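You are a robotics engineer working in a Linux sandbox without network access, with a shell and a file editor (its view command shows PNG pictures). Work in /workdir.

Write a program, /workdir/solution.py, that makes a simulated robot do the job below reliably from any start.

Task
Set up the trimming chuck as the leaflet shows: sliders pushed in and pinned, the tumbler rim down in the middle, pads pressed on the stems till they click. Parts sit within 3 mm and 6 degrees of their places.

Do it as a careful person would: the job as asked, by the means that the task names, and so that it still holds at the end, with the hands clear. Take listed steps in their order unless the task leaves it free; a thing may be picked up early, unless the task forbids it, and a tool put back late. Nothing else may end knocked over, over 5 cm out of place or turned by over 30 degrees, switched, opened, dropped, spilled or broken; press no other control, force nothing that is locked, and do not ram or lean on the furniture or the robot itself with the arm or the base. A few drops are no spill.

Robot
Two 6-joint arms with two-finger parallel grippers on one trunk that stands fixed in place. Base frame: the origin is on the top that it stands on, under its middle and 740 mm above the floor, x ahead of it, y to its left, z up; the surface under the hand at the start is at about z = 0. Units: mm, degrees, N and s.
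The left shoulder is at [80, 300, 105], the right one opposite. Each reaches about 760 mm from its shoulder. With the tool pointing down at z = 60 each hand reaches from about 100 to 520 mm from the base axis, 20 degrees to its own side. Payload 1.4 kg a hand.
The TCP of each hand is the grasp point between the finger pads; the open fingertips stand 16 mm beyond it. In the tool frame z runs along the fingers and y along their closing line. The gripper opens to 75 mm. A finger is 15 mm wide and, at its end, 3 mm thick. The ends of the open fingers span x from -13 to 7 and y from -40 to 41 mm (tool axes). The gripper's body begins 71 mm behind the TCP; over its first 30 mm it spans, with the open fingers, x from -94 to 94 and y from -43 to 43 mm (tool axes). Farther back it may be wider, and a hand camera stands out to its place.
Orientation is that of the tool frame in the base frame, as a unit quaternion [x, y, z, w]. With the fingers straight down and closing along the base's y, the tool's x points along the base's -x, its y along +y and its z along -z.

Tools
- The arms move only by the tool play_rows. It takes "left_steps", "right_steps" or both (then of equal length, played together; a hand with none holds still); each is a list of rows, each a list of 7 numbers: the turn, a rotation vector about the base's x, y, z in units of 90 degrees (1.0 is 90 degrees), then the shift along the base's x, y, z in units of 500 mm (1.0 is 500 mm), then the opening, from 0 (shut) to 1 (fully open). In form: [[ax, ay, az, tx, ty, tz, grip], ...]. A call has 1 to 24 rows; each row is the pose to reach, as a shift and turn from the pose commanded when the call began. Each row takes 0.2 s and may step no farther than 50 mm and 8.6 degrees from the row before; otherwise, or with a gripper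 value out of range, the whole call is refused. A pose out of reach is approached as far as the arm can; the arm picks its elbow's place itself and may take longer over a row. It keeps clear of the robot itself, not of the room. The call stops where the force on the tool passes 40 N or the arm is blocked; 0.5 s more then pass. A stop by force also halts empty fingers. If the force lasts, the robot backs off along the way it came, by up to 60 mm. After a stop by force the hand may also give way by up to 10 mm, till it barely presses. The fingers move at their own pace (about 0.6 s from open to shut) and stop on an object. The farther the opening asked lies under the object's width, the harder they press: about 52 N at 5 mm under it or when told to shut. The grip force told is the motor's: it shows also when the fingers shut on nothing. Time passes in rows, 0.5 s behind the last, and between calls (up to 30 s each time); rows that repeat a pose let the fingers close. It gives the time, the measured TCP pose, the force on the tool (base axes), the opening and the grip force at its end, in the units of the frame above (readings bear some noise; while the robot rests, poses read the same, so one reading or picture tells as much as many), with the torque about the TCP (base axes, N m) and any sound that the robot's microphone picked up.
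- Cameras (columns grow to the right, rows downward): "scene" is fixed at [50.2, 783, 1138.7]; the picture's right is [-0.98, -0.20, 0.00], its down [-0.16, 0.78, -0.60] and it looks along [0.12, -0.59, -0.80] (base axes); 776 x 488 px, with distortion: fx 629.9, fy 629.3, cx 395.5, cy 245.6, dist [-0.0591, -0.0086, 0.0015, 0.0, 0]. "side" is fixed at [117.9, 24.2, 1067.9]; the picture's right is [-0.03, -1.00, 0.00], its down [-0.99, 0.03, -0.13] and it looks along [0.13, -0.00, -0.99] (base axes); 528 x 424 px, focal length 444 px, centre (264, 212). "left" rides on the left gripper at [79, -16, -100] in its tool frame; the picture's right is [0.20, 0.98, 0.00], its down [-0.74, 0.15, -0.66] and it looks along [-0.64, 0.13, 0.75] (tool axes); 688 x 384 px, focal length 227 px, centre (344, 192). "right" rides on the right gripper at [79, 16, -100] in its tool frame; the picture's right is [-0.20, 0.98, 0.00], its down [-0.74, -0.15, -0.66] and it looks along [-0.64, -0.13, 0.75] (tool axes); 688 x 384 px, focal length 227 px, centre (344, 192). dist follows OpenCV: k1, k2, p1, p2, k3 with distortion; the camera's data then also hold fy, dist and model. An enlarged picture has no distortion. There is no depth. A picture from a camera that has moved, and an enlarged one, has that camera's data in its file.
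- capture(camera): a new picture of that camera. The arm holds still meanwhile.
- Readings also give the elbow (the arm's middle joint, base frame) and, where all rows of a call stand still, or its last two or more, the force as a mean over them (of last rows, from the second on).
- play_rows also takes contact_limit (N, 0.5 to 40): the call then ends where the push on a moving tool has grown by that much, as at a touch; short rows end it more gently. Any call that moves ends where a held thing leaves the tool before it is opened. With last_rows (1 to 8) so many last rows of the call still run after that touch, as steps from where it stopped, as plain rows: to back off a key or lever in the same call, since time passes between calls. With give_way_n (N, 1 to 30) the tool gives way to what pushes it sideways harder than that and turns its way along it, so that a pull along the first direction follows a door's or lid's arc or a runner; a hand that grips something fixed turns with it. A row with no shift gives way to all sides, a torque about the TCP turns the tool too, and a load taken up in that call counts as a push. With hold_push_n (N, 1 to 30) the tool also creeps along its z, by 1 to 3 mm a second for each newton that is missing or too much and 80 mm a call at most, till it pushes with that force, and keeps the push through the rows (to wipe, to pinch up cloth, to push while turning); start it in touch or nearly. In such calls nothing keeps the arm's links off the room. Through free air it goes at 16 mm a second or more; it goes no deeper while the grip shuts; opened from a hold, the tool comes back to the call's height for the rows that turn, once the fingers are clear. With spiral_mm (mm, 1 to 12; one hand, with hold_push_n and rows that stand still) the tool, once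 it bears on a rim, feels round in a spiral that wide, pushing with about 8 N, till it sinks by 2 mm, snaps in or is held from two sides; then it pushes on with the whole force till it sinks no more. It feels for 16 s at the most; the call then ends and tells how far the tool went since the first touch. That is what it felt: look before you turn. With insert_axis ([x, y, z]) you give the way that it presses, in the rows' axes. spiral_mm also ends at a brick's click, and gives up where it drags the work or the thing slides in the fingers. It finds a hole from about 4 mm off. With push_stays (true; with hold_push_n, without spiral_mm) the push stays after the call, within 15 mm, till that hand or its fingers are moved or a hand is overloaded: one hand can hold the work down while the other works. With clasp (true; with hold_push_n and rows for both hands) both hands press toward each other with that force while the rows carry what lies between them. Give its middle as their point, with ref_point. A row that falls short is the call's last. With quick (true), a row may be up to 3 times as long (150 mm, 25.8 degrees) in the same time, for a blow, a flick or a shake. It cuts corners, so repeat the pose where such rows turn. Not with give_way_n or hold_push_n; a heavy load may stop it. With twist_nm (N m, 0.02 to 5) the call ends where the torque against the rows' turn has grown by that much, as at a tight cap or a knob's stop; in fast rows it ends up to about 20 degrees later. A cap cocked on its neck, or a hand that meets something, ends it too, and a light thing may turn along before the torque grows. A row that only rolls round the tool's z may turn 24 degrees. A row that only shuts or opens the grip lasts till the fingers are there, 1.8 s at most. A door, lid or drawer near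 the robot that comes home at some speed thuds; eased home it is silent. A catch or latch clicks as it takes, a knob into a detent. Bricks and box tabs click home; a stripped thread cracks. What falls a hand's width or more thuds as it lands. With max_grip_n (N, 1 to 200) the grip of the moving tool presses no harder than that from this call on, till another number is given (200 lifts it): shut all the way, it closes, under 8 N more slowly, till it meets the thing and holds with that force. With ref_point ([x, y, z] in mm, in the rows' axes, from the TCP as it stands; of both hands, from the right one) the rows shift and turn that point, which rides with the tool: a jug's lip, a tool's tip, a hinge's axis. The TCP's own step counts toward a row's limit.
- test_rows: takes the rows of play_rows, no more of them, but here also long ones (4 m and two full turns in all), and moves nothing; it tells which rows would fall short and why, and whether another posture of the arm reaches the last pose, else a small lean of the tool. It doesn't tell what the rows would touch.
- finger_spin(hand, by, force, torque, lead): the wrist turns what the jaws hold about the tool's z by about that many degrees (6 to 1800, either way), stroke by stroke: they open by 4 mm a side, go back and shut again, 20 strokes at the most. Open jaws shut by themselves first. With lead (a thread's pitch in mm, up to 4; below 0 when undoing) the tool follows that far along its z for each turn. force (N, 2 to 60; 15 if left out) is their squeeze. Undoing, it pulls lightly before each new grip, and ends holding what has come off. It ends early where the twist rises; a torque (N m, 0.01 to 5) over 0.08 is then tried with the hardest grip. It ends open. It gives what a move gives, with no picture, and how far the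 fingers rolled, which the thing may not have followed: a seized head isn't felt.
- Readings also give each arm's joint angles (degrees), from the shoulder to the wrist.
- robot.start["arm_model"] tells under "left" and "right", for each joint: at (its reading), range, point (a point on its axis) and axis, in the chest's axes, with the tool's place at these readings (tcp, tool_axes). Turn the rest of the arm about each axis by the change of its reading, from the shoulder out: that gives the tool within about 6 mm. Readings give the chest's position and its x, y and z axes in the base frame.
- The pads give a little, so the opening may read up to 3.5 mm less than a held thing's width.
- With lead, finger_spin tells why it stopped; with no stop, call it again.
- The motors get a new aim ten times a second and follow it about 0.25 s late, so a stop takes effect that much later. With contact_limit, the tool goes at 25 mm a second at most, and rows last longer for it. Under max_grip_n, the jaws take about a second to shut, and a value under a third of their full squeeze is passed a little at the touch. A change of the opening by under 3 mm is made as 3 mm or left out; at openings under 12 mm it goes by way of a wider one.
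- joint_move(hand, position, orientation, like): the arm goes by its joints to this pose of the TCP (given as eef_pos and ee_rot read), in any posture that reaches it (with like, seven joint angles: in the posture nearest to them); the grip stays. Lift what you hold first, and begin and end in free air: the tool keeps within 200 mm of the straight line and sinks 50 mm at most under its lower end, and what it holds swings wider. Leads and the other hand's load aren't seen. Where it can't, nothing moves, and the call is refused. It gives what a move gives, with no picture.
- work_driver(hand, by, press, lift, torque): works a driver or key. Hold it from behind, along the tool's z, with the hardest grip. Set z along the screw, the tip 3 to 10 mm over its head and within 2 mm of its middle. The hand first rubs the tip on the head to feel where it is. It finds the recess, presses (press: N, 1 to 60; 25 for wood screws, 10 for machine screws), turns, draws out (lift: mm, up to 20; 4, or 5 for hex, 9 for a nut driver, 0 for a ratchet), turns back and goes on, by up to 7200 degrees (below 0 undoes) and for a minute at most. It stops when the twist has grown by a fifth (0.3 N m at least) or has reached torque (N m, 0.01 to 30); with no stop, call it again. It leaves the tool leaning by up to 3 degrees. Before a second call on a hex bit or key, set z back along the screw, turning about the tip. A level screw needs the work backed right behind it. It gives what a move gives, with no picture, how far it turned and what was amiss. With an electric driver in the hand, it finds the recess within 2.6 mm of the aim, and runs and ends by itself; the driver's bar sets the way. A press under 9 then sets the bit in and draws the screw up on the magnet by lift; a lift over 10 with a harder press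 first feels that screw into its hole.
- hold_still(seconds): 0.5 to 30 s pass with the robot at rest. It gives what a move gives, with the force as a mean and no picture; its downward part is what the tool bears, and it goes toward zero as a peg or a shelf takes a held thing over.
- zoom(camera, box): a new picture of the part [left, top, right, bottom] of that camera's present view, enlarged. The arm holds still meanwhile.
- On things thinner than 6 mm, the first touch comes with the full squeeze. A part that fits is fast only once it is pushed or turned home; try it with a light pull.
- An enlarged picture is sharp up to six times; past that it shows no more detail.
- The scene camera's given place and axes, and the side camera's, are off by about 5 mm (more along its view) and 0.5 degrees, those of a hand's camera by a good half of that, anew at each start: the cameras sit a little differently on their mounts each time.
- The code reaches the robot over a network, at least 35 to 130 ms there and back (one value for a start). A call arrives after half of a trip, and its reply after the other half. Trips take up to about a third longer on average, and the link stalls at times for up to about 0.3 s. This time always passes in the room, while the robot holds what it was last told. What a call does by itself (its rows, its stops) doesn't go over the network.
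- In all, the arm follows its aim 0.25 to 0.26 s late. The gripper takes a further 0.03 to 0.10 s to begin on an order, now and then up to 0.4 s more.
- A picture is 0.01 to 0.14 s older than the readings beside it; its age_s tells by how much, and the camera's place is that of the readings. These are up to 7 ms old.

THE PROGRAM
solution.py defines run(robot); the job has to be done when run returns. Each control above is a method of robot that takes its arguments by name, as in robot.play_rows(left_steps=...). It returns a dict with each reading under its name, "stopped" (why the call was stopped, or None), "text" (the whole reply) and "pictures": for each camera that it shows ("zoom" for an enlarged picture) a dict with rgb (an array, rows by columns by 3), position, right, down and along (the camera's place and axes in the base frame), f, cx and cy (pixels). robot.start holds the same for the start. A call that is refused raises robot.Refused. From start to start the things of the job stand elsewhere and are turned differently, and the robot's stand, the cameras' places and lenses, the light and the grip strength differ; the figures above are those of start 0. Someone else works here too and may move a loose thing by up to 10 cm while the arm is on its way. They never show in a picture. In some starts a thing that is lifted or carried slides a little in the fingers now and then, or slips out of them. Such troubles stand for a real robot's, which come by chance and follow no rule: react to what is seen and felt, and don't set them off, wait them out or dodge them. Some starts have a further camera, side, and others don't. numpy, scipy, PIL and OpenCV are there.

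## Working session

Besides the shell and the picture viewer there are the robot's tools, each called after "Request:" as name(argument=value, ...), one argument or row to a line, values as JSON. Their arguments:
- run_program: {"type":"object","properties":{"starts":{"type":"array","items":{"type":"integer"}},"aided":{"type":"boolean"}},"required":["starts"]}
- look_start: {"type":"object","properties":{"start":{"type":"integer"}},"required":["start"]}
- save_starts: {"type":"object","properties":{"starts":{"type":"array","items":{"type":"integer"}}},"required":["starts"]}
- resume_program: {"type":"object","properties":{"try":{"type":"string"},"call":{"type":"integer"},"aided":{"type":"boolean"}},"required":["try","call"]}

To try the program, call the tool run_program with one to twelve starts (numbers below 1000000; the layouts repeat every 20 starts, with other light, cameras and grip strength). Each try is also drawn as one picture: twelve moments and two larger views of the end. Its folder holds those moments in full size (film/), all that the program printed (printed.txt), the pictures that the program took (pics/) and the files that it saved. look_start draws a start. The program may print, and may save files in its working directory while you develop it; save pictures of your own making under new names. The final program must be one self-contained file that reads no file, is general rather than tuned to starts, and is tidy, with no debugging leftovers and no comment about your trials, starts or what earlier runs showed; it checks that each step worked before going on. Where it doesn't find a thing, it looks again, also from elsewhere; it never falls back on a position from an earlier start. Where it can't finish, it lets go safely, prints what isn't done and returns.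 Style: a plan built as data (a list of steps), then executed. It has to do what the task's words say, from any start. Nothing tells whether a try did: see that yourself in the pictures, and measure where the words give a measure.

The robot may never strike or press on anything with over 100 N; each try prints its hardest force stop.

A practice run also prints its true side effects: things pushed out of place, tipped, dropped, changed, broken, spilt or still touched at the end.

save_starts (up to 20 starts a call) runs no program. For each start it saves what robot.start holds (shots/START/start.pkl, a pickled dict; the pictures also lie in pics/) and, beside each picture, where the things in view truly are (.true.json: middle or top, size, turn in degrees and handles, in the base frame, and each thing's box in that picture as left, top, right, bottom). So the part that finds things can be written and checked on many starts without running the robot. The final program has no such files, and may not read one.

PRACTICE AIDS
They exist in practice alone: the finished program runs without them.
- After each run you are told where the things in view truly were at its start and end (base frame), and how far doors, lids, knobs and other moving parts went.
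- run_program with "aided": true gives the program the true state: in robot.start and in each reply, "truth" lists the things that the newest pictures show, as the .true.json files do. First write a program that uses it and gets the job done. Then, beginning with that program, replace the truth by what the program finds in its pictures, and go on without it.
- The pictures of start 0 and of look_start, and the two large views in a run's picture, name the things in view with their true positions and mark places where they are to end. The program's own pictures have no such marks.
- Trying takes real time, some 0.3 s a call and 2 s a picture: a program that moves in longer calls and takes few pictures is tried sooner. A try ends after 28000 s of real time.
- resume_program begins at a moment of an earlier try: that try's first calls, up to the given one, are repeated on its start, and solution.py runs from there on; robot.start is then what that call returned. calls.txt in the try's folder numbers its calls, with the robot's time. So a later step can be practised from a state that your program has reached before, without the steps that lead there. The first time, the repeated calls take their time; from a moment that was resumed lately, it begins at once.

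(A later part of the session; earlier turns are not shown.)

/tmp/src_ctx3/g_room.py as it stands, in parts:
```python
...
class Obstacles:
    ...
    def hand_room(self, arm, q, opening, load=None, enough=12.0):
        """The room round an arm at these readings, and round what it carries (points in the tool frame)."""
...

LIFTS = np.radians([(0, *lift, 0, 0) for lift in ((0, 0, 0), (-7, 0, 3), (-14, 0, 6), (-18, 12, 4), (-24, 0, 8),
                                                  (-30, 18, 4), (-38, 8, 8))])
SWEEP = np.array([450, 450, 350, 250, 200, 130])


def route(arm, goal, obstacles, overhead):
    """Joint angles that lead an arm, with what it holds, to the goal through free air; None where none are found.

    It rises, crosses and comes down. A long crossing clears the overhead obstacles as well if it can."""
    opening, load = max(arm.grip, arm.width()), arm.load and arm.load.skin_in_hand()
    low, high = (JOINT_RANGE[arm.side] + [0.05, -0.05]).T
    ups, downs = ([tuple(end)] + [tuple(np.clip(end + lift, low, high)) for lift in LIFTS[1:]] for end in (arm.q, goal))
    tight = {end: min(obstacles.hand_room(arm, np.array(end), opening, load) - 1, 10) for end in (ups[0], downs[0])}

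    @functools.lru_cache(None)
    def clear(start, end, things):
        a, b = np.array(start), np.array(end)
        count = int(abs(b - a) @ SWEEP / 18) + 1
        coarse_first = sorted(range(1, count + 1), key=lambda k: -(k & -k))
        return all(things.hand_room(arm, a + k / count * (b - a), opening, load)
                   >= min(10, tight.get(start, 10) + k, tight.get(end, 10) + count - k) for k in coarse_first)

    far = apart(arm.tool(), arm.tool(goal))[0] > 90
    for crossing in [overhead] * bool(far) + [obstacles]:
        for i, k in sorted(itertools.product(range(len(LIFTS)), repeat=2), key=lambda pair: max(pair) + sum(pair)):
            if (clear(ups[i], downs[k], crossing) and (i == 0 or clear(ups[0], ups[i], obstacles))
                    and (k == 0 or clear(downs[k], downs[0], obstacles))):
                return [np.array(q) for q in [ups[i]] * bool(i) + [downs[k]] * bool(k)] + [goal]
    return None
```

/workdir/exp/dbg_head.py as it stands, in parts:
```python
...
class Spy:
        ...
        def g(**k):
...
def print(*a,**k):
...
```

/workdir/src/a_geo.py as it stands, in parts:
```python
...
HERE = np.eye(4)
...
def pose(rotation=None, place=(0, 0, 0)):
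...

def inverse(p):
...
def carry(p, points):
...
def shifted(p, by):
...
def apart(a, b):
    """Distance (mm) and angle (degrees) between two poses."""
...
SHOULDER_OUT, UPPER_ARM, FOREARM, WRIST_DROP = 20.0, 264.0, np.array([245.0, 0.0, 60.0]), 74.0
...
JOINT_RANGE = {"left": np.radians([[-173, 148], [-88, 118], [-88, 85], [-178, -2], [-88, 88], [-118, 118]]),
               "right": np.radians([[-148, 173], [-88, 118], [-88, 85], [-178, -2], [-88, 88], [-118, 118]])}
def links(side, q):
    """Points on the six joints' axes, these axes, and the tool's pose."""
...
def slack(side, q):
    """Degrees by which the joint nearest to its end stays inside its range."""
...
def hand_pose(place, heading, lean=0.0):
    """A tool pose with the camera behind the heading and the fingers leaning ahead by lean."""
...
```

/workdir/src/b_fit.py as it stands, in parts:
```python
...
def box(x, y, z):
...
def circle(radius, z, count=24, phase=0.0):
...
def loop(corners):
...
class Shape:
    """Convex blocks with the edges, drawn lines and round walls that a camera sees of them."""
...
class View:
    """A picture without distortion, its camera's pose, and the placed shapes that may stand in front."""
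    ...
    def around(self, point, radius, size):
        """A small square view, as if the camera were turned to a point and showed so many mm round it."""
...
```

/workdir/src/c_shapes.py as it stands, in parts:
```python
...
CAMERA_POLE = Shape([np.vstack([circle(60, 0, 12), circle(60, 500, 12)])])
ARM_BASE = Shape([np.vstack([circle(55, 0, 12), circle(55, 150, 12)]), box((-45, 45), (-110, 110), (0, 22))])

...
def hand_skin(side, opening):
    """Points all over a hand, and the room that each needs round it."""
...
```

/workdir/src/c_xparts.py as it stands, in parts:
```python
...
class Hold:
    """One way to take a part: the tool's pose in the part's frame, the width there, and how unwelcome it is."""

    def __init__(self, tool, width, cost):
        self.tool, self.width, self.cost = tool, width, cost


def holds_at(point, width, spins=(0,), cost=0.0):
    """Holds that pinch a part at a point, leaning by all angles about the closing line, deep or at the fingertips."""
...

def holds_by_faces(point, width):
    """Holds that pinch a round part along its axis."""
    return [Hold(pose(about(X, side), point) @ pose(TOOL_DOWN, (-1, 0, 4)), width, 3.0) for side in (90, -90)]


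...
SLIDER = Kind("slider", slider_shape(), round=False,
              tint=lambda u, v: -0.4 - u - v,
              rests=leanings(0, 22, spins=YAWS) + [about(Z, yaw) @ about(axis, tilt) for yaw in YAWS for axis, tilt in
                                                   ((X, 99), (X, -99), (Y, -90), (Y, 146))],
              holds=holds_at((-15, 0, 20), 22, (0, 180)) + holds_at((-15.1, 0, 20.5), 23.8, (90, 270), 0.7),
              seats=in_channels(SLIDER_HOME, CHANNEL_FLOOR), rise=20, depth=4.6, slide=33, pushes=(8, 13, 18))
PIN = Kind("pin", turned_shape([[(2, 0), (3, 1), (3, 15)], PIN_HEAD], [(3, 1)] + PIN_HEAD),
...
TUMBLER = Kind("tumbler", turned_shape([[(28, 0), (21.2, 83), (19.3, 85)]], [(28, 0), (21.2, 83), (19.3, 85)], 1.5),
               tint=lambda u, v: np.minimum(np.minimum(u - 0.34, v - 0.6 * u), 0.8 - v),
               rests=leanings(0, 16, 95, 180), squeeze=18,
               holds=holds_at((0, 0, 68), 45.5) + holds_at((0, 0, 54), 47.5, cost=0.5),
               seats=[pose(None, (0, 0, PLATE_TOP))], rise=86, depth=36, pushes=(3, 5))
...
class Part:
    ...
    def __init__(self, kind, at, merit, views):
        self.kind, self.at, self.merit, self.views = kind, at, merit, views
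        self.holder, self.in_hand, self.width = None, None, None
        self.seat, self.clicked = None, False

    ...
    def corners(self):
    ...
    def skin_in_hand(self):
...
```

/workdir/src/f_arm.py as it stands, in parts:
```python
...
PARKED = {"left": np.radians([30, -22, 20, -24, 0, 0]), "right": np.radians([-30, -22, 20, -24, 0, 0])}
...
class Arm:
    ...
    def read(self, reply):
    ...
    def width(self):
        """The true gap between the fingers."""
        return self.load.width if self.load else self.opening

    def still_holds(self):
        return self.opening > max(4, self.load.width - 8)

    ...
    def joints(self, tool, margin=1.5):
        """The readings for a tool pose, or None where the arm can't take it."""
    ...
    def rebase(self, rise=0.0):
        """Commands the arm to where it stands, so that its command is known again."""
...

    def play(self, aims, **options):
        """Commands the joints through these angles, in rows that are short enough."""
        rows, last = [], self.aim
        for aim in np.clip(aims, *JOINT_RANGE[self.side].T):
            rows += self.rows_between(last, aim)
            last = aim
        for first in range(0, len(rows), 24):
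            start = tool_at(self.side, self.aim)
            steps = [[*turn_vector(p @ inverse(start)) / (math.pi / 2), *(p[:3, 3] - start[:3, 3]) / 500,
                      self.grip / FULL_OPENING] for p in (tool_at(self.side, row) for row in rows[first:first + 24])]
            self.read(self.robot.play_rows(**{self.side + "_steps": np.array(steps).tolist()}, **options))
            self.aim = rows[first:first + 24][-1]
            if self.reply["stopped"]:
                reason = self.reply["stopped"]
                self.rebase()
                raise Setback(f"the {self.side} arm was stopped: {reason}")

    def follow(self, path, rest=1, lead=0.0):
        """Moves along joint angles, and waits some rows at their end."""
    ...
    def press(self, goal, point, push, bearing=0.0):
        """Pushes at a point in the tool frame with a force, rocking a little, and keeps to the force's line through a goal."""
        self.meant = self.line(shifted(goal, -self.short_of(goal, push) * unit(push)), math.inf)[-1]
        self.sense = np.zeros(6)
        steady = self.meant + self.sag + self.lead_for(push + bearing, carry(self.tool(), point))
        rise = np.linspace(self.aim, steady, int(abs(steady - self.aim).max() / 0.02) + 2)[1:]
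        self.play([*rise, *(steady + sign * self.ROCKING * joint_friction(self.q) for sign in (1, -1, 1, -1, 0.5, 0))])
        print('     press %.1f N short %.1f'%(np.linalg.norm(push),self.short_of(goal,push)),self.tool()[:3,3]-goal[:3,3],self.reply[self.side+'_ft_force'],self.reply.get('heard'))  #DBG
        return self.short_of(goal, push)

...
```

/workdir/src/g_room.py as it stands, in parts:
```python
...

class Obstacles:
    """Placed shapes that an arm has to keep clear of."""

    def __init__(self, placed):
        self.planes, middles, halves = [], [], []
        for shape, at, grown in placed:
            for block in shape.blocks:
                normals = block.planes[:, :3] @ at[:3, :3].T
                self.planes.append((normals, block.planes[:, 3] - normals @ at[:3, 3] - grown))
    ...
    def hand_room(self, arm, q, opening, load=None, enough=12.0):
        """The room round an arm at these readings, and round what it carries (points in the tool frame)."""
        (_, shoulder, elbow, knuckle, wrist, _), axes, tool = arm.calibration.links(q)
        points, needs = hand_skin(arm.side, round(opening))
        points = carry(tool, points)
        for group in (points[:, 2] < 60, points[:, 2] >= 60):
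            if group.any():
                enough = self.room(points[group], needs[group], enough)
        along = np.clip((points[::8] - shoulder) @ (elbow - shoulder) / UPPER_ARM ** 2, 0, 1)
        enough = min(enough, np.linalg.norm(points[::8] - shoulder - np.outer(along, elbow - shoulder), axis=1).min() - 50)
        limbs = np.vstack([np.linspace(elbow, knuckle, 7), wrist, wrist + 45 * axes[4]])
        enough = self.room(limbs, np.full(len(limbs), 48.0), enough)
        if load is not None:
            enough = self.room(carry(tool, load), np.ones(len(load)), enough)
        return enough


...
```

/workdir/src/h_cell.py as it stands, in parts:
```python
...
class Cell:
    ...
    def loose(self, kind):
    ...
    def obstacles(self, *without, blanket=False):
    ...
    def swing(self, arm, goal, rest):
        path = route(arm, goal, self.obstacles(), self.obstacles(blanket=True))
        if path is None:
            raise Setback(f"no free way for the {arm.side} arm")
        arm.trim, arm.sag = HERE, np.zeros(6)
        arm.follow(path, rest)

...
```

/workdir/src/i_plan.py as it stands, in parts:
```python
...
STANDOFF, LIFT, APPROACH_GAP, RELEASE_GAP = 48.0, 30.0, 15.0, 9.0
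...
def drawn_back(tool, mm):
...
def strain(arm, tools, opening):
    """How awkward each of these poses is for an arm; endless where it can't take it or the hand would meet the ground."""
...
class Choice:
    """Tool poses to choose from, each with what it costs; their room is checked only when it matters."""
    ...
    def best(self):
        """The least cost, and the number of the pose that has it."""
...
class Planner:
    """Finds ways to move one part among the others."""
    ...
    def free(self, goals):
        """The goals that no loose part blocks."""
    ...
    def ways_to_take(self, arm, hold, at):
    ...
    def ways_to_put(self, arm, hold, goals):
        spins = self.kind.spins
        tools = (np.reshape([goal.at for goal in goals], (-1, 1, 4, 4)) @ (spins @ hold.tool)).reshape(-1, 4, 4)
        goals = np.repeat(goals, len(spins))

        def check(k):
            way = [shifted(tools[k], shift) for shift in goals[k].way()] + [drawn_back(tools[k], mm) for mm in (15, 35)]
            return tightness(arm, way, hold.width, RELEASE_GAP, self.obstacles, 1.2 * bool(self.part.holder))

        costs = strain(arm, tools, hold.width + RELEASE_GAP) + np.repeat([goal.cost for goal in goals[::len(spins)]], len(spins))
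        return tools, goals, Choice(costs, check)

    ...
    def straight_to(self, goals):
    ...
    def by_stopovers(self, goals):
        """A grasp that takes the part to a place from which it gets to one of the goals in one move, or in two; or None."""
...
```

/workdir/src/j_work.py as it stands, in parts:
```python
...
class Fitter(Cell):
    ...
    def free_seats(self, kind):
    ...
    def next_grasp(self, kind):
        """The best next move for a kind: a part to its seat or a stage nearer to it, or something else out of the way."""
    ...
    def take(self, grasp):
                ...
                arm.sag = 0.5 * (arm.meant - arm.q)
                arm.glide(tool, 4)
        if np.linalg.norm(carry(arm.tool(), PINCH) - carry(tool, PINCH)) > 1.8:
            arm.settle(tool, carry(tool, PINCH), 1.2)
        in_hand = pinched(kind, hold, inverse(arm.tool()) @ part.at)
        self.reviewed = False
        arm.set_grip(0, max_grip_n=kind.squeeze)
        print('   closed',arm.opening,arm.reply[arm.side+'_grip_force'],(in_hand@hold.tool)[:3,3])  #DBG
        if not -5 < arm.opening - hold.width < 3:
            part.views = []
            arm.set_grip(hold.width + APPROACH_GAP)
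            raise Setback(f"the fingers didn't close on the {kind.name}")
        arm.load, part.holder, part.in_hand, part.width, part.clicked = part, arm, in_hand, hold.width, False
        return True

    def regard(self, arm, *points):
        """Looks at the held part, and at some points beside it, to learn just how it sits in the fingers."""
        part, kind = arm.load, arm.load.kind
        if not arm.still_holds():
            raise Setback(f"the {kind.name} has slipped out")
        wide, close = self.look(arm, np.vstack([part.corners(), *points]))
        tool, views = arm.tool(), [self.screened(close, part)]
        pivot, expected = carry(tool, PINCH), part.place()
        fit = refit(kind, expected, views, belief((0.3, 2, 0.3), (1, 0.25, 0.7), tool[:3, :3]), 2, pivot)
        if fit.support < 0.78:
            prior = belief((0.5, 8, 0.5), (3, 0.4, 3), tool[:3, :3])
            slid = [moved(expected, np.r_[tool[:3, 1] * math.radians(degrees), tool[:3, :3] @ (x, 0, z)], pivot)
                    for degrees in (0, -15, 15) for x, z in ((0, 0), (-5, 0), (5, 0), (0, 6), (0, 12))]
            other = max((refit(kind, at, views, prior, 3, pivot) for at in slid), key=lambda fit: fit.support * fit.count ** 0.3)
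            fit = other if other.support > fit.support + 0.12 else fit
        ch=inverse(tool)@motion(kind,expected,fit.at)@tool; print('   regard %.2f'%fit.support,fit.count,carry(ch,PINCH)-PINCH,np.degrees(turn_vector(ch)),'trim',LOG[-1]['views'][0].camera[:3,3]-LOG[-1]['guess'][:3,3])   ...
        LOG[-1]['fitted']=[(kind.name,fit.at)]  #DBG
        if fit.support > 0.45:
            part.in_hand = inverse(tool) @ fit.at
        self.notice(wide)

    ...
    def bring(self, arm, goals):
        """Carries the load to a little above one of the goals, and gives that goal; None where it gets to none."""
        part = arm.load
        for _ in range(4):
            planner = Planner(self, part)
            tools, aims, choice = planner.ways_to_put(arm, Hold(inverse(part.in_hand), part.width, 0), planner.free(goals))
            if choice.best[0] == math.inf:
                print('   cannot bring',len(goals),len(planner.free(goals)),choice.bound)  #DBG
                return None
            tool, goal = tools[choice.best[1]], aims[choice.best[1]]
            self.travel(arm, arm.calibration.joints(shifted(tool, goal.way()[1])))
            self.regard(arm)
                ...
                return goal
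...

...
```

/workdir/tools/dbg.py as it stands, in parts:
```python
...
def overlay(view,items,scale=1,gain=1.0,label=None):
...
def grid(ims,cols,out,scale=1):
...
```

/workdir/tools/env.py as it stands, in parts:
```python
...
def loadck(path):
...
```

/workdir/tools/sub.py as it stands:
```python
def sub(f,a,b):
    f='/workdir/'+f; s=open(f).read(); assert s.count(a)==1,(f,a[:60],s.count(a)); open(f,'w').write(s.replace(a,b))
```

View /workdir/v/a.png

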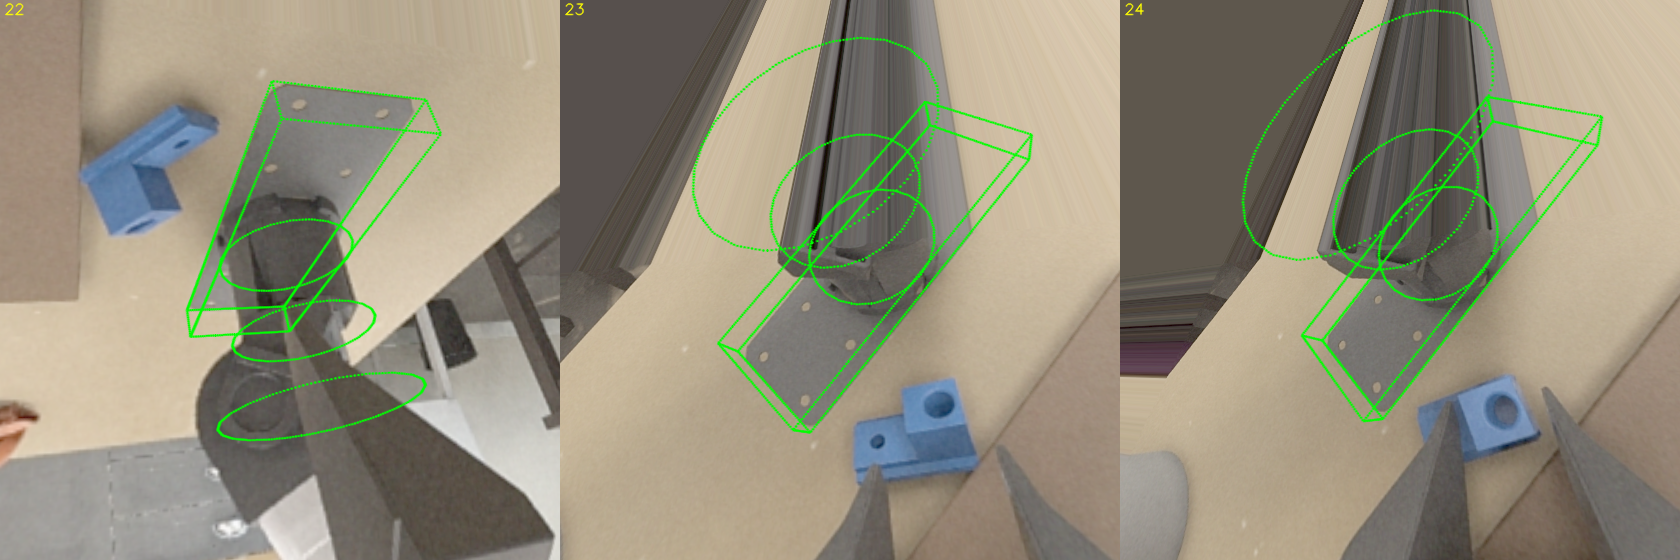

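```bash
cd /workdir; cat > /tmp/e4.py <<'E'
exec(open('tools/sub.py').read())
sub('src/c_shapes.py','''ARM_BASE = Shape([np.vstack([circle(55, 0, 12), circle(55, 150, 12)]), box((-45, 45), (-110, 110), (0, 22))])''',
'''ARM_BASE = Shape([np.vstack([box((-38, 38), (-102, 102), (0,)), circle(38, 66, 12)]),
                  np.vstack([circle(40, 56, 12), circle(58, 76, 12), circle(58, 240, 12)])])''')
E
python /tmp/e4.py; cat > /tmp/t7.py <<'E'
exec(open('tools/env.py').read())
cell=loadck(('021_start25','104'))
p=cell.loose(SLIDER)[0]; print(p.at,p.merit); p.merit=.8
pl=Planner(cell,p)
for a in cell.arms:
    for h in SLIDER.holds:
        t,c=pl.ways_to_take(a,h,p.at)
        if c.bound<math.inf: 
            tool=t[0]; way=[drawn_back(tool, mm) for mm in (0, 12, 28, STANDOFF)] + [shifted(tool, LIFT * Z)]
            qs=[a.calibration.joints(w) for w in way]
            print(a.side,h.tool[:3,2].round(2),h.tool[:3,0].round(2),h.cost.__round__(1),round(c.bound,1),'%.1f'%c.best[0],np.degrees(qs[0]).round(),[int(slack(a.side,q)) for q in qs],[int(pl.obstacles.hand_room(a,q,37)) for q in qs if np.isfinite(q).all()])
t=time.time(); g=pl.straight_to(cell.free_seats(SLIDER)); print(g and g.cost); g=pl.by_stopovers(cell.free_seats(SLIDER)); print(g and g.cost,time.time()-t)
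E
python /tmp/t7.py | cut -c1-190
```

```text
[[  -0.47    0.88   -0.   -171.63]
 [  -0.88   -0.47    0.    187.78]
 [   0.      0.      1.     -1.11]
 [   0.      0.      0.      1.  ]] 0.6212157316555142
left [-0.64  0.   -0.77] [-0.77  0.    0.64] 1.8 1.3 inf [-86.   5.  55. -24.  21. -26.] [22, 19, 15, 10, 13] [-6, -5, -16, -29, 0]
left [-0.64  0.   -0.77] [-0.77  0.    0.64] 3.3 1.3 inf [-86.   5.  54. -24.  21. -26.] [21, 18, 14, 9, 12] [-3, -9, -20, -34, -1]
left [-0.5   0.   -0.87] [-0.87  0.    0.5 ] 1.0 1.0 inf [-81.  -7.  58. -25.  18. -33.] [23, 20, 16, 11, 14] [-5, -2, 1, 1, -5]
left [-0.5   0.   -0.87] [-0.87  0.    0.5 ] 2.5 1.0 inf [-82.  -7.  57. -25.  18. -32.] [22, 19, 15, 10, 13] [-3, 0, 1, -2, -3]
left [-0.34  0.   -0.94] [-0.94  0.    0.34] 0.4 0.7 inf [-76. -19.  60. -26.  14. -41.] [23, 20, 16, 11, 15] [-10, -8, -6, -2, -9]
left [-0.34  0.   -0.94] [-0.94  0.    0.34] 1.9 0.8 inf [-76. -18.  59. -25.  14. -40.] [23, 19, 15, 10, 14] [-8, -7, -4, 0, -8]
left [-0.17  0.   -0.98] [-0.98  0.    0.17] 0.1 0.6 inf [-67. -29.  61. -26.   8. -51.] [23, 20, 16, 11, 15] [-13, -12, -12, -11, -13]
left [-0.17  0.   -0.98] [-0.98  0.    0.17] 1.6 0.6 inf [-68. -29.  60. -25.   8. -50.] [22, 19, 15, 10, 14] [-12, -12, -11, -10, -12]
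left [ 0.  0. -1.] [-1.  0.  0.] 0.0 0.6 inf [-54. -38.  62. -25.   0. -64.] [22, 19, 15, 10, 14] [-14, -14, -14, -14, -14]
left [ 0.  0. -1.] [-1.  0.  0.] 1.5 0.6 inf [-55. -37.  61. -24.   0. -63.] [21, 18, 14, 10, 14] [-15, -15, -15, -15, -15]
left [ 0.17  0.   -0.98] [-0.98  0.   -0.17] 0.1 0.8 inf [-38. -41.  63. -22.  -9. -80.] [20, 17, 13, 8, 13] [-15, -14, -14, -15, -15]
left [ 0.17  0.   -0.98] [-0.98  0.   -0.17] 1.6 0.8 inf [-39. -42.  62. -21.  -9. -79.] [19, 16, 12, 7, 12] [-15, -14, -14, -15, -15]
left [ 0.34  0.   -0.94] [-0.94  0.   -0.34] 0.4 1.2 inf [-20. -39.  62. -19. -19. -99.] [16, 13, 9, 4, 9] [-18, -15, -15, -15, -14]
left [ 0.34  0.   -0.94] [-0.94  0.   -0.34] 1.9 1.2 inf [-20. -40.  61. -18. -19. -99.] [15, 12, 8, 3, 8] [-16, -15, -15, -15, -15]
left [ 0.5  -0.   -0.87] [ 0.87 -0.    0.5 ] 1.0 1.0 inf [ 23.  -8.  59. -26. -18.  35.] [23, 20, 16, 11, 14] [-9, -7, -8, -1, -12]
left [ 0.5  -0.   -0.87] [ 0.87 -0.    0.5 ] 2.5 1.0 inf [ 24.  -8.  59. -25. -17.  34.] [22, 19, 15, 10, 13] [-7, -7, -6, 0, -11]
left [ 0.34 -0.   -0.94] [ 0.94 -0.    0.34] 0.4 0.8 inf [ 16. -20.  61. -26. -13.  44.] [23, 20, 16, 11, 14] [-12, -11, -13, -7, -13]
left [ 0.34 -0.   -0.94] [ 0.94 -0.    0.34] 1.9 0.8 inf [ 17. -20.  60. -25. -13.  43.] [22, 19, 15, 10, 14] [-11, -12, -12, -5, -12]
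left [ 0.17 -0.   -0.98] [ 0.98 -0.    0.17] 0.1 0.7 inf [  7. -31.  62. -25.  -7.  54.] [22, 19, 15, 10, 14] [-17, -14, -14, -13, -15]
left [ 0.17 -0.   -0.98] [ 0.98 -0.    0.17] 1.6 0.6 inf [  8. -30.  61. -24.  -7.  53.] [22, 18, 14, 10, 13] [-15, -14, -13, -12, -14]
left [ 0.  0. -1.] [ 1. -0.  0.] 0.0 0.6 inf [ -7. -38.  63. -24.   1.  68.] [21, 18, 14, 10, 14] [-15, -18, -17, -15, -16]
left [ 0.  0. -1.] [ 1. -0.  0.] 1.5 0.6 inf [ -6. -38.  62. -23.   1.  67.] [20, 17, 13, 9, 13] [-15, -18, -16, -15, -15]
left [-0.17  0.   -0.98] [ 0.98 -0.   -0.17] 0.1 0.9 inf [-24. -41.  63. -21.  10.  85.] [19, 16, 12, 7, 12] [-20, -20, -18, -15, -17]
left [-0.17  0.   -0.98] [ 0.98 -0.   -0.17] 1.6 0.9 inf [-23. -42.  62. -20.  10.  85.] [18, 15, 11, 7, 11] [-20, -20, -16, -15, -15]
left [-0.34  0.   -0.94] [ 0.94 -0.   -0.34] 0.4 1.3 inf [-42. -38.  62. -18.  20. 104.] [13, 11, 8, 3, 8] [-21, -19, -15, -15, -16]
left [-0.34  0.   -0.94] [ 0.94 -0.   -0.34] 1.9 1.3 inf [-42. -39.  61. -17.  20. 104.] [13, 11, 7, 3, 7] [-21, -17, -15, -15, -15]
left [-0.   -0.5  -0.87] [-0.   -0.87  0.5 ] 1.7 0.7 inf [-30.   8.  44. -21.  -0.   1.] [18, 15, 12, 7, 11] [-18, -13, -7, 0, -16]
left [-0.   -0.5  -0.87] [-0.   -0.87  0.5 ] 3.2 0.7 inf [-30.   8.  43. -20.  -0.   1.] [17, 15, 11, 7, 10] [-15, -10, -4, 2, -13]
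left [-0.   -0.34 -0.94] [-0.   -0.94  0.34] 1.1 0.4 inf [-30.  -3.  49. -25.   0.   1.] [22, 19, 15, 11, 14] [-31, -26, -19, -11, -26]
left [-0.   -0.34 -0.94] [-0.   -0.94  0.34] 2.6 0.4 inf [-30.  -3.  47. -24.   0.   1.] [21, 18, 15, 10, 13] [-28, -23, -16, -8, -23]
left [-0.   -0.17 -0.98] [-0.   -0.98  0.17] 0.8 0.2 inf [-30. -15.  53. -28.   0.   1.] [25, 22, 18, 13, 17] [-46, -44, -42, -38, -46]
left [-0.   -0.17 -0.98] [-0.   -0.98  0.17] 2.3 0.3 inf [-30. -15.  52. -27.   0.   1.] [24, 21, 17, 13, 16] [-44, -42, -39, -36, -44]
left [ 0.  0. -1.] [-0. -1.  0.] 0.7 0.2 inf [-30. -28.  58. -30.   0.   2.] [26, 24, 20, 15, 20] [-57, -57, -57, -57, -57]
left [ 0.  0. -1.] [-0. -1.  0.] 2.2 0.2 inf [-30. -27.  57. -29.   0.   2.] [27, 23, 19, 14, 19] [-57, -57, -57, -57, -57]
left [ 0.    0.17 -0.98] [-0.   -0.98 -0.17] 0.8 0.3 inf [-31. -41.  63. -31.   1.   2.] [22, 24, 21, 16, 21] [-57, -57, -57, -57, -57]
left [ 0.    0.17 -0.98] [-0.   -0.98 -0.17] 2.3 0.3 inf [-30. -41.  62. -30.   1.   2.] [23, 24, 20, 15, 21] [-57, -57, -57, -57, -57]
left [ 0.    0.34 -0.94] [-0.   -0.94 -0.34] 1.1 0.5 inf [-31. -56.  67. -30.   2.   3.] [18, 20, 20, 15, 22] [-54, -53, -53, -49, -57]
left [ 0.    0.34 -0.94] [-0.   -0.94 -0.34] 2.6 0.5 inf [-31. -56.  66. -29.   2.   3.] [19, 21, 19, 14, 21] [-56, -54, -54, -49, -57]
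left [ 0.    0.5  -0.87] [-0.   -0.87 -0.5 ] 1.7 0.8 inf [-33. -72.  70. -27.   3.   5.] [14, 14, 14, 12, 19] [-57, -63, -70, -55, -57]
left [ 0.    0.5  -0.87] [-0.   -0.87 -0.5 ] 3.2 0.8 inf [-33. -72.  69. -27.   3.   5.] [15, 15, 14, 12, 19] [-57, -63, -68, -55, -57]
right [-0.34  0.   -0.94] [ 0.94 -0.   -0.34] 0.4 3.6 inf [ 82.  71. -76. -14.  -3. -20.] [12, -99, -99, -99, -99] [-19]
right [-0.5   0.   -0.87] [ 0.87 -0.   -0.5 ] 1.0 0.7 inf [ 83.  49. -31. -46.  -7. -20.] [43, 43, 41, 39, 37] [-20, -18, -16, -17, -20]
right [-0.5   0.   -0.87] [ 0.87 -0.   -0.5 ] 2.5 0.7 inf [ 83.  49. -32. -45.  -7. -20.] [43, 42, 40, 38, 36] [-20, -18, -16, -17, -19]
right [-0.64  0.   -0.77] [ 0.77 -0.   -0.64] 1.8 1.0 inf [ 84.  41. -12. -66. -11. -19.] [64, 63, 62, 60, 58] [-17, -21, -25, -26, -18]
right [-0.64  0.   -0.77] [ 0.77 -0.   -0.64] 3.3 1.0 inf [ 84.  40. -12. -65. -11. -19.] [63, 62, 61, 59, 57] [-17, -22, -25, -26, -18]
right [-0.77  0.   -0.64] [ 0.64 -0.   -0.77] 2.8 1.4 inf [ 85.  35.   3. -85. -15. -17.] [73, 72, 72, 71, 73] [-25, -26, -32, -36, -24]
right [-0.77  0.   -0.64] [ 0.64 -0.   -0.77] 4.3 1.4 inf [ 85.  35.   3. -85. -15. -17.] [72, 72, 72, 71, 72] [-25, -26, -33, -36, -25]
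right [-0.87  0.   -0.5 ] [ 0.5  -0.   -0.87] 4.0 1.8 inf [  87.   33.   15. -105.  -19.  -14.] [69, 68, 65, 61, 69] [-33, -36, -37, -47, -34]
right [-0.87  0.   -0.5 ] [ 0.5  -0.   -0.87] 5.5 1.8 inf [  87.   32.   15. -104.  -19.  -14.] [69, 67, 64, 61, 69] [-34, -36, -38, -48, -34]
right [-0.94  0.   -0.34] [ 0.34 -0.   -0.94] 5.4 2.3 inf [  88.   34.   23. -125.  -22.  -11.] [52, 52, 52, 51, 58] [-37, -41, -47, -53, -36]
right [-0.94  0.   -0.34] [ 0.34 -0.   -0.94] 6.9 2.3 inf [  88.   33.   24. -125.  -22.  -11.] [53, 52, 52, 51, 59] [-37, -43, -48, -55, -37]
right [-0.71  0.   -0.71] [ 0.71 -0.   -0.71] 2.2 1.2 inf [ 85.  38.  -4. -76. -13. -18.] [73, 73, 72, 70, 67] [-24, -25, -26, -31, -24]
right [-0.71  0.   -0.71] [ 0.71 -0.   -0.71] 3.8 1.2 inf [ 85.  37.  -4. -75. -13. -18.] [73, 72, 71, 69, 67] [-24, -25, -26, -32, -24]
right [-0.82  0.   -0.57] [ 0.57 -0.   -0.82] 3.4 1.6 inf [ 86.  34.   9. -95. -17. -16.] [71, 70, 70, 68, 71] [-27, -32, -36, -39, -28]
right [-0.82  0.   -0.57] [ 0.57 -0.   -0.82] 4.9 1.6 inf [ 86.  33.   9. -94. -17. -16.] [71, 70, 70, 68, 71] [-28, -34, -36, -40, -29]
right [-0.   -0.5  -0.87] [-0.   -0.87  0.5 ] 1.7 3.8 inf [ 68.  70. -62. -11.  33. -99.] [9, 5, -99, -99, -99] [-5, 0]
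right [-0.   -0.5  -0.87] [-0.   -0.87  0.5 ] 3.2 3.9 inf [ 68.  70. -63. -10.  33. -98.] [8, 4, -99, -99, -99] [-1, 1]
right [-0.   -0.77 -0.64] [ 0.    0.64 -0.77] 3.5 4.0 inf [ 70.  66. -59. -17.  53.  76.] [15, 11, 4, -99, -99] [-12, -10, -10]
right [-0.   -0.77 -0.64] [ 0.    0.64 -0.77] 5.0 4.2 inf [ 70.  67. -61. -16.  53.  76.] [13, 9, -99, -99, -99] [-13, -12]
right [-0.   -0.87 -0.5 ] [ 0.    0.5  -0.87] 4.7 3.8 inf [ 67.  64. -50. -25.  63.  77.] [22, 18, 12, 3, 15] [-25, -18, -14, -14, -12]
right [-0.   -0.87 -0.5 ] [ 0.    0.5  -0.87] 6.2 3.9 inf [ 67.  64. -51. -23.  63.  77.] [21, 17, 11, 0, 13] [-21, -15, -14, -13, -10]
right [-0.   -0.94 -0.34] [ 0.    0.34 -0.94] 6.1 4.0 inf [ 65.  64. -44. -31.  73.  77.] [15, 14, 14, 2, 15] [-26, -26, -26, -25, -17]
right [-0.   -0.94 -0.34] [ 0.    0.34 -0.94] 7.6 4.1 inf [ 65.  64. -45. -29.  73.  78.] [15, 14, 13, 0, 15] [-26, -26, -26, -26, -14]
right [-0.   -0.71 -0.71] [ 0.    0.71 -0.71] 3.0 4.6 inf [ 71.  70. -68. -12.  47.  75.] [9, -99, -99, -99, -99] [-9]
right [-0.   -0.71 -0.71] [ 0.    0.71 -0.71] 4.5 5.0 inf [ 71.  71. -72.  -9.  47.  75.] [7, -99, -99, -99, -99] [-8]
right [-0.   -0.82 -0.57] [ 0.    0.57 -0.82] 4.1 3.8 inf [ 69.  65. -54. -21.  58.  76.] [19, 15, 9, -99, 10] [-14, -14, -14, -9]
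right [-0.   -0.82 -0.57] [ 0.    0.57 -0.82] 5.6 3.9 inf [ 68.  65. -55. -20.  58.  77.] [18, 14, 8, -99, 7] [-14, -14, -14, -8]
None
None 17.725431442260742
```

```bash
cd /workdir; cat > /tmp/e5.py <<'E'
exec(open('tools/sub.py').read())
sub('src/c_shapes.py','''ARM_BASE = Shape([np.vstack([box((-38, 38), (-102, 102), (0,)), circle(38, 66, 12)]),
                  np.vstack([circle(40, 56, 12), circle(58, 76, 12), circle(58, 240, 12)])])''',
'''ARM_BASE = Shape([np.vstack([box((-38, 38), (-102, 102), (0,)), circle(38, 70, 12)])])''')
sub('src/g_room.py','''        along = np.clip((points[::8] - shoulder) @ (elbow - shoulder) / UPPER_ARM ** 2, 0, 1)
        enough = min(enough, np.linalg.norm(points[::8] - shoulder - np.outer(along, elbow - shoulder), axis=1).min() - 50)
''','''        for start, end in ((shoulder, elbow), carry(arm.calibration.base, OTHER_UPPER_ARM[arm.side])):
            along = np.clip((points[::3] - start) @ (end - start) / UPPER_ARM ** 2, 0, 1)
            enough = min(enough, np.linalg.norm(points[::3] - start - np.outer(along, end - start), axis=1).min() - 50)
''')
sub('src/g_room.py','''class Obstacles:''','''OTHER_UPPER_ARM = {side: links(other, PARKED[other])[0][1:3] for side, other in itertools.permutations(PARKED)}


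class Obstacles:''')
sub('src/c_xparts.py','slide=33, pushes=(8, 13, 18))','slide=33, pushes=(8, 8, 10, 12))')
sub('src/f_arm.py','''    def play(self, aims, **options):
        """Commands the joints through these angles, in rows that are short enough."""''','''    def play(self, aims, pressing=False, **options):
        """Commands the joints through these angles, in rows that are short enough. Only a press may end blocked."""''')
sub('src/f_arm.py','''                self.rebase()
                raise Setback''','''                self.rebase()
                if pressing and "blocked" in reason:
                    return
                raise Setback''')
sub('src/f_arm.py','for sign in (1, -1, 1, -1, 0.5, 0))])','for sign in (1, -1, 1, -1, 0.5, 0))], True)')
sub('src/h_cell.py','''        if path is None:
            raise Setback''','''        if path is None:
            arm.mishaps.append(arm.tool(goal))
            raise Setback''')
E
python /tmp/e5.py; python /tmp/t7.py | grep -v " inf " | cut -c1-190;  cat > /tmp/t8.py <<'E'
exec(open('tools/env.py').read())
cell=loadck(('021_start27','314')); cell.search=lambda *a:0
g=cell.next_grasp(TUMBLER); a=g.arm; a.grip=g.hold.width+15
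print(g.cost,g.tool,g.part.at,g.part.merit)
q=a.calibration.joints(drawn_back(g.tool,STANDOFF)); ob=cell.obstacles()
print(np.degrees(a.q),np.degrees(q),ob.hand_room(a,q,a.grip))
for l in LIFTS: print(round(ob.hand_room(a,q+l,a.grip),1),a.tool(q+l)[:3,3])
t=time.time(); [ob.hand_room(a,q+LIFTS[2],a.grip) for i in range(100)]; print((time.time()-t)*10,'ms')
print(route(a,q,ob,ob))
E
python /tmp/t8.py
```

```text
[[  -0.47    0.88   -0.   -171.63]
 [  -0.88   -0.47    0.    187.78]
 [   0.      0.      1.     -1.11]
 [   0.      0.      0.      1.  ]] 0.6212157316555142
None
None 18.020461559295654
11.074446127929768 [[   0.88   -0.13    0.47 -253.8 ]
 [  -0.23   -0.96    0.16 -190.51]
 [   0.43   -0.25   -0.87   28.77]
 [   0.      0.      0.      1.  ]] [[  -0.05    0.18   -0.98 -184.42]
 [   0.28    0.95    0.16 -199.89]
 [   0.96   -0.27   -0.1    28.83]
 [   0.      0.      0.      1.  ]] 0.5258397343918014
[ 45.73  38.18 -37.05 -21.12   0.26  -4.75] [125.29 -19.03  52.13 -24.8  -28.02  38.28] 12.0
12.0 [-275.76 -199.06   70.32]
12.0 [-271.64 -205.05   84.2 ]
7.7 [-266.45 -212.53   96.31]
-25.1 [-241.72 -247.05   56.03]
4.3 [-262.33 -218.52  109.69]
-29.8 [-233.19 -258.95   40.23]
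-24.7 [-248.53 -237.78   87.73]
0.5235123634338379 ms
None
```

```bash
cd /workdir; cat > /tmp/t7.py <<'E'
exec(open('tools/env.py').read())
cell=loadck(('021_start25','104'))
p=cell.loose(SLIDER)[0]; p.merit=.8
pl=Planner(cell,p); out=[]
for a in cell.arms:
    for h in SLIDER.holds:
        t,c=pl.ways_to_take(a,h,p.at)
        if c.bound<math.inf: 
            tool=t[0]; way=[drawn_back(tool, mm) for mm in (0, 12, 28, STANDOFF)] + [shifted(tool, LIFT * Z)]
            qs=[a.calibration.joints(w) for w in way]
            rs=[pl.obstacles.hand_room(a,q,37) for q in qs if np.isfinite(q).all()]
            pts=carry(tool,hand_skin(a.side,37)[0]); _,sh,el,*_=a.calibration.links(qs[0])[0]
            al=np.clip((pts-sh)@(el-sh)/UPPER_ARM**2,0,1); d=np.linalg.norm(pts-sh-np.outer(al,el-sh),axis=1)
            out.append((min(rs[:2]),a.side,h.tool[:3,2].round(2),h.tool[:3,0].round(2),np.degrees(qs[0]).round(),[int(slack(a.side,q)) for q in qs],[int(r) for r in rs],int(d.min()),hand_skin(a.side,37)[0][d.argmin()].round(),round(al[d.argmin()]*264)))
for o in sorted(out,key=lambda o:-o[0])[:9]: print(*o[1:])
E
python /tmp/t7.py
```

```text
right [-0.   -0.5  -0.87] [-0.   -0.87  0.5 ] [ 68.  70. -62. -11.  33. -99.] [9, 5, -99, -99, -99] [1, 3] 234 [ -44.  -32. -150.] 264
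right [-0.   -0.5  -0.87] [-0.   -0.87  0.5 ] [ 68.  70. -63. -10.  33. -98.] [8, 4, -99, -99, -99] [1, 1] 232 [ -44.  -32. -150.] 264
right [-0.34  0.   -0.94] [ 0.94 -0.   -0.34] [ 82.  71. -76. -14.  -3. -20.] [12, -99, -99, -99, -99] [-4] 177 [  99.   -0. -124.] 264
left [-0.5   0.   -0.87] [-0.87  0.    0.5 ] [-82.  -7.  57. -25.  18. -32.] [22, 19, 15, 10, 13] [-5, -2, 4, -2, -3] 44 [  8. -48. -70.] 0
left [-0.5   0.   -0.87] [-0.87  0.    0.5 ] [-81.  -7.  58. -25.  18. -33.] [23, 20, 16, 11, 14] [-6, -4, 1, 1, -5] 43 [  8. -48. -70.] 0
left [-0.64  0.   -0.77] [-0.77  0.    0.64] [-86.   5.  55. -24.  21. -26.] [22, 19, 15, 10, 13] [-7, -5, -16, -29, 0] 51 [  91.  -31. -124.] 78
left [ 0.5  -0.   -0.87] [ 0.87 -0.    0.5 ] [ 24.  -8.  59. -25. -17.  34.] [22, 19, 15, 10, 13] [-4, -7, -6, 0, -11] 40 [  7.  48. -70.] 0
left [ 0.5  -0.   -0.87] [ 0.87 -0.    0.5 ] [ 23.  -8.  59. -26. -18.  35.] [23, 20, 16, 11, 14] [-5, -7, -8, -1, -12] 39 [  8.  48. -74.] 0
right [-0.   -0.71 -0.71] [ 0.    0.71 -0.71] [ 71.  71. -72.  -9.  47.  75.] [7, -99, -99, -99, -99] [-8] 228 [ -18.   48. -108.] 264
```

```bash
cd /workdir; cat > /tmp/e6.py <<'E'
exec(open('tools/sub.py').read())
s=open('src/g_room.py').read()
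i=s.index('def route(')
s=s[:i]+'''def route(arm, goal, obstacles, overhead):
    """Joint angles that lead an arm, with what it holds, to the goal through free air; None where none are found.

    It rises, crosses and comes down. A long crossing clears the overhead obstacles as well if it can.
    Where no plain lift serves, it tries ways out in all directions."""
    opening, load = max(arm.grip, arm.width()), arm.load and arm.load.skin_in_hand()
    low, high = (JOINT_RANGE[arm.side] + [0.05, -0.05]).T
    start, end = tuple(arm.q), tuple(goal)
    tight = {q: min(obstacles.hand_room(arm, np.array(q), opening, load) - 1, 10) for q in (start, end)}

    @functools.lru_cache(None)
    def clear(first, last, things):
        a, b = np.array(first), np.array(last)
        count = int(abs(b - a) @ SWEEP / 18) + 1
        coarse_first = sorted(range(1, count + 1), key=lambda k: -(k & -k))
        return all(things.hand_room(arm, a + k / count * (b - a), opening, load)
                   >= min(10, tight.get(first, 10) + k, tight.get(last, 10) + count - k) for k in coarse_first)

    def ways_out(q, lifts):
        vias = [tuple(np.clip(q + lift, low, high)) for lift in lifts] + [(q[0], *PARKED[arm.side][1:])]
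        return [q] + [via for via in vias if clear(q, via, obstacles)][:25]

    far = apart(arm.tool(), arm.tool(goal))[0] > 90
    for lifts, crossing in [(LIFTS, overhead)] * bool(far) + [(LIFTS, obstacles), (DODGES, obstacles)]:
        ups, downs = ways_out(start, lifts), ways_out(end, lifts)
        for i, k in sorted(itertools.product(range(len(ups)), range(len(downs))), key=lambda pair: max(pair) + sum(pair)):
            if clear(ups[i], downs[k], crossing):
                return [np.array(q) for q in [ups[i]] * bool(i) + [downs[k]] * bool(k)] + [goal]
    return None
'''
open('src/g_room.py','w').write(s)
sub('src/g_room.py','''LIFTS = np.radians([(0, *lift, 0, 0) for lift in ((0, 0, 0), (-7, 0, 3), (-14, 0, 6), (-18, 12, 4), (-24, 0, 8),
                                                  (-30, 18, 4), (-38, 8, 8))])
''','''LIFTS = np.radians([(0, *lift, 0, 0) for lift in ((-7, 0, 3), (-14, 0, 6), (0, -12, 8), (-18, 12, 4), (-24, 0, 8),
                                                  (0, -25, 16), (-30, 18, 4), (-38, 8, 8))])
DODGES = np.random.default_rng(0).normal((0, -0.2, -0.2, 0, 0, 0), 0.35, (200, 6))
''')
sub('src/c_xparts.py','''    """One way to take a part: the tool's pose in the part's frame, the width there, and how unwelcome it is."""

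    def __init__(self, tool, width, cost):
        self.tool, self.width, self.cost = tool, width, cost
''','''    """One way to take a part: the tool's pose in the part's frame, the width there, and how unwelcome it is.

    In an askew hold the part may turn as the fingers close, so it serves only to put the part down elsewhere."""

    def __init__(self, tool, width, cost, askew=False):
        self.tool, self.width, self.cost, self.askew = tool, width, cost, askew
''')
sub('src/c_xparts.py','''def holds_by_faces(''','''def askew_holds(point, width):
    """Holds that pinch a square post over its corners."""
    return [Hold(hand_pose(point, spin, lean) @ pose(None, (-1, 0, -9.5)), width, 4 + (lean / 30) ** 2, askew=True)
            for spin in range(0, 360, 30) if spin % 90 for lean in range(-40, 41, 10)]


def holds_by_faces(''')
sub('src/c_xparts.py','''23.8, (90, 270), 0.7),''','''23.8, (90, 270), 0.7)
              + askew_holds((-15, 0, 21), 32),''')
sub('src/c_xparts.py','''        self.holder, self.in_hand, self.width = None, None, None
''','''        self.holder, self.in_hand, self.width, self.askew = None, None, None, False
''')
sub('src/i_plan.py','''        costs = strain(arm, tools, hold.width + RELEASE_GAP) + np.repeat([goal.cost for goal in goals[::len(spins)]], len(spins))
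        return tools, goals, Choice(costs, check)''','''        costs = [math.inf if hold.askew and goal.depth else goal.cost for goal in goals]
        return tools, goals, Choice(costs + strain(arm, tools, hold.width + RELEASE_GAP), check)''')
sub('src/j_work.py','''        if not -5 < arm.opening - hold.width < 3:''','''        if not (-13 if hold.askew else -5) < arm.opening - hold.width < 3:''')
sub('src/j_work.py','''        arm.load, part.holder, part.in_hand, part.width, part.clicked = part, arm, in_hand, hold.width, False
''','''        arm.load, part.holder, part.in_hand, part.clicked = part, arm, in_hand, False
        part.width, part.askew = hold.width, hold.askew
''')
sub('src/j_work.py','''Hold(inverse(part.in_hand), part.width, 0), planner.free(goals))''','''hold, planner.free(goals))''')
sub('src/j_work.py','''            planner = Planner(self, part)
            tools, aims''','''            planner, hold = Planner(self, part), Hold(inverse(part.in_hand), part.width, 0, part.askew)
            tools, aims''')
sub('src/j_work.py','''        if fit.support > 0.45:''','''        if fit.support > 0.45 and not part.askew:''')
sub('src/f_arm.py','''        return self.opening > max(4, self.load.width - 8)''','''        return self.opening > self.load.width / 2''')
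sub('src/f_arm.py','''        return self.load.width if self.load else self.opening''','''        return self.load.width if self.load and not self.load.askew else self.opening''')
E
python /tmp/e6.py; python /tmp/t8.py | tail -1;  cat > /tmp/t7.py <<'E'
exec(open('tools/env.py').read())
for ck in ('90','104'):
  cell=loadck(('021_start25',ck))
  p=cell.loose(SLIDER)[0]; p.merit=.8
  pl=Planner(cell,p)
  t=time.time(); g=pl.straight_to(cell.free_seats(SLIDER)); print(g and g.cost); g=pl.by_stopovers(cell.free_seats(SLIDER)); print(g and (g.cost,g.arm.side,g.hold.askew,g.tool,g.goal.at[:3,3]),time.time()-t)
E
python /tmp/t7.py
```

```text
[array([ 0.84,  0.42, -0.62, -0.33, -0.18,  0.04]), array([ 1.78, -1.01,  0.63, -0.08, -0.39,  0.94]), array([ 2.19, -0.33,  0.91, -0.43, -0.49,  0.67])]
None
None 20.92294692993164
None
(np.float64(8.555973464724202), 'left', True, array([[  -1.  ,   -0.03,    0.  , -163.62],
       [  -0.03,    1.  ,   -0.  ,  201.17],
       [  -0.  ,   -0.  ,   -1.  ,   29.35],
       [   0.  ,    0.  ,    0.  ,    1.  ]]), array([-95., 150.,  12.])) 4.995096921920776
```

```bash
cd /workdir; cat > /tmp/e7.py <<'E'
exec(open('tools/sub.py').read())
sub('src/g_room.py','''normal((0, -0.2, -0.2, 0, 0, 0), 0.35, (200, 6))''','''normal((0, -0.1, -0.25, 0, 0, 0), (0.15, 0.25, 0.25, 0.3, 0.3, 0.4), (200, 6))''')
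sub('src/g_room.py','''    start, end = tuple(arm.q), tuple(goal)
''','''    low[1] = math.radians(-45)
    start, end = tuple(arm.q), tuple(goal)
''')
E
python /tmp/e7.py; python /tmp/t8.py | tail -1;  cat > /tmp/t7.py <<'E'
exec(open('tools/env.py').read())
cell=loadck(('021_start25','90'))
p=cell.loose(SLIDER)[0]; print(p.at,p.merit,len(p.views))
lg=[l for l in load('021_start25') if 'views' in l]
p.at=lg[23]['fitted'][0][1]; p.merit=.76; print(p.at)
pl=Planner(cell,p)
t=time.time(); g=pl.straight_to(cell.free_seats(SLIDER)); print(g and g.cost); g=pl.by_stopovers(cell.free_seats(SLIDER)); print(g and (g.cost,g.arm.side,g.hold.askew,g.tool,g.goal.at[:3,3]),time.time()-t)
E
python /tmp/t7.py
```

```text
None
[[  -0.43    0.85    0.29 -170.27]
 [   0.75    0.52   -0.41  213.81]
 [  -0.5     0.04   -0.87   22.58]
 [   0.      0.      0.      1.  ]] 0.5600703825890267 1
[[  -0.63    0.71   -0.33 -164.8 ]
 [  -0.78   -0.55    0.32  182.88]
 [   0.04    0.45    0.89    6.75]
 [   0.      0.      0.      1.  ]]
None
(np.float64(13.083263475671625), 'right', False, array([[  -0.67,    0.63,   -0.39, -159.74],
       [   0.57,    0.78,    0.27,  199.65],
       [   0.47,   -0.04,   -0.88,   31.42],
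       [   0.  ,    0.  ,    0.  ,    1.  ]]), array([ -95.  , -280.24,   17.62])) 4.777523756027222
```

```bash
cd /workdir; cat > /tmp/t9.py <<'E'
exec(open('tools/env.py').read())
ims=[]
B=Shape([box((-1,1),(-1,1),(-50,-49))],loop(circle(50,0))+loop(circle(50,55))+loop(circle(35,110))+loop(circle(22,200))+loop(circle(22,400)))
for s in (0,7,13):
    st=pickle.load(open(f'shots/{s}/start.pkl','rb')); print(list(st['pictures']))
    v=View(st['pictures']['scene']); sm=v.around(np.array([0,0,170.]),260,560); sm.rgb=sm.rgb.astype(np.uint8)
    ims.append(overlay(sm,[(B,HERE)],label=str(s),gain=1.3))
grid(ims,3,'v/a.png',1)
E
python /tmp/t9.py
```

```text
['scene', 'right', 'left', 'side']
['scene', 'right', 'left', 'side']
['scene', 'right', 'left', 'side']
```

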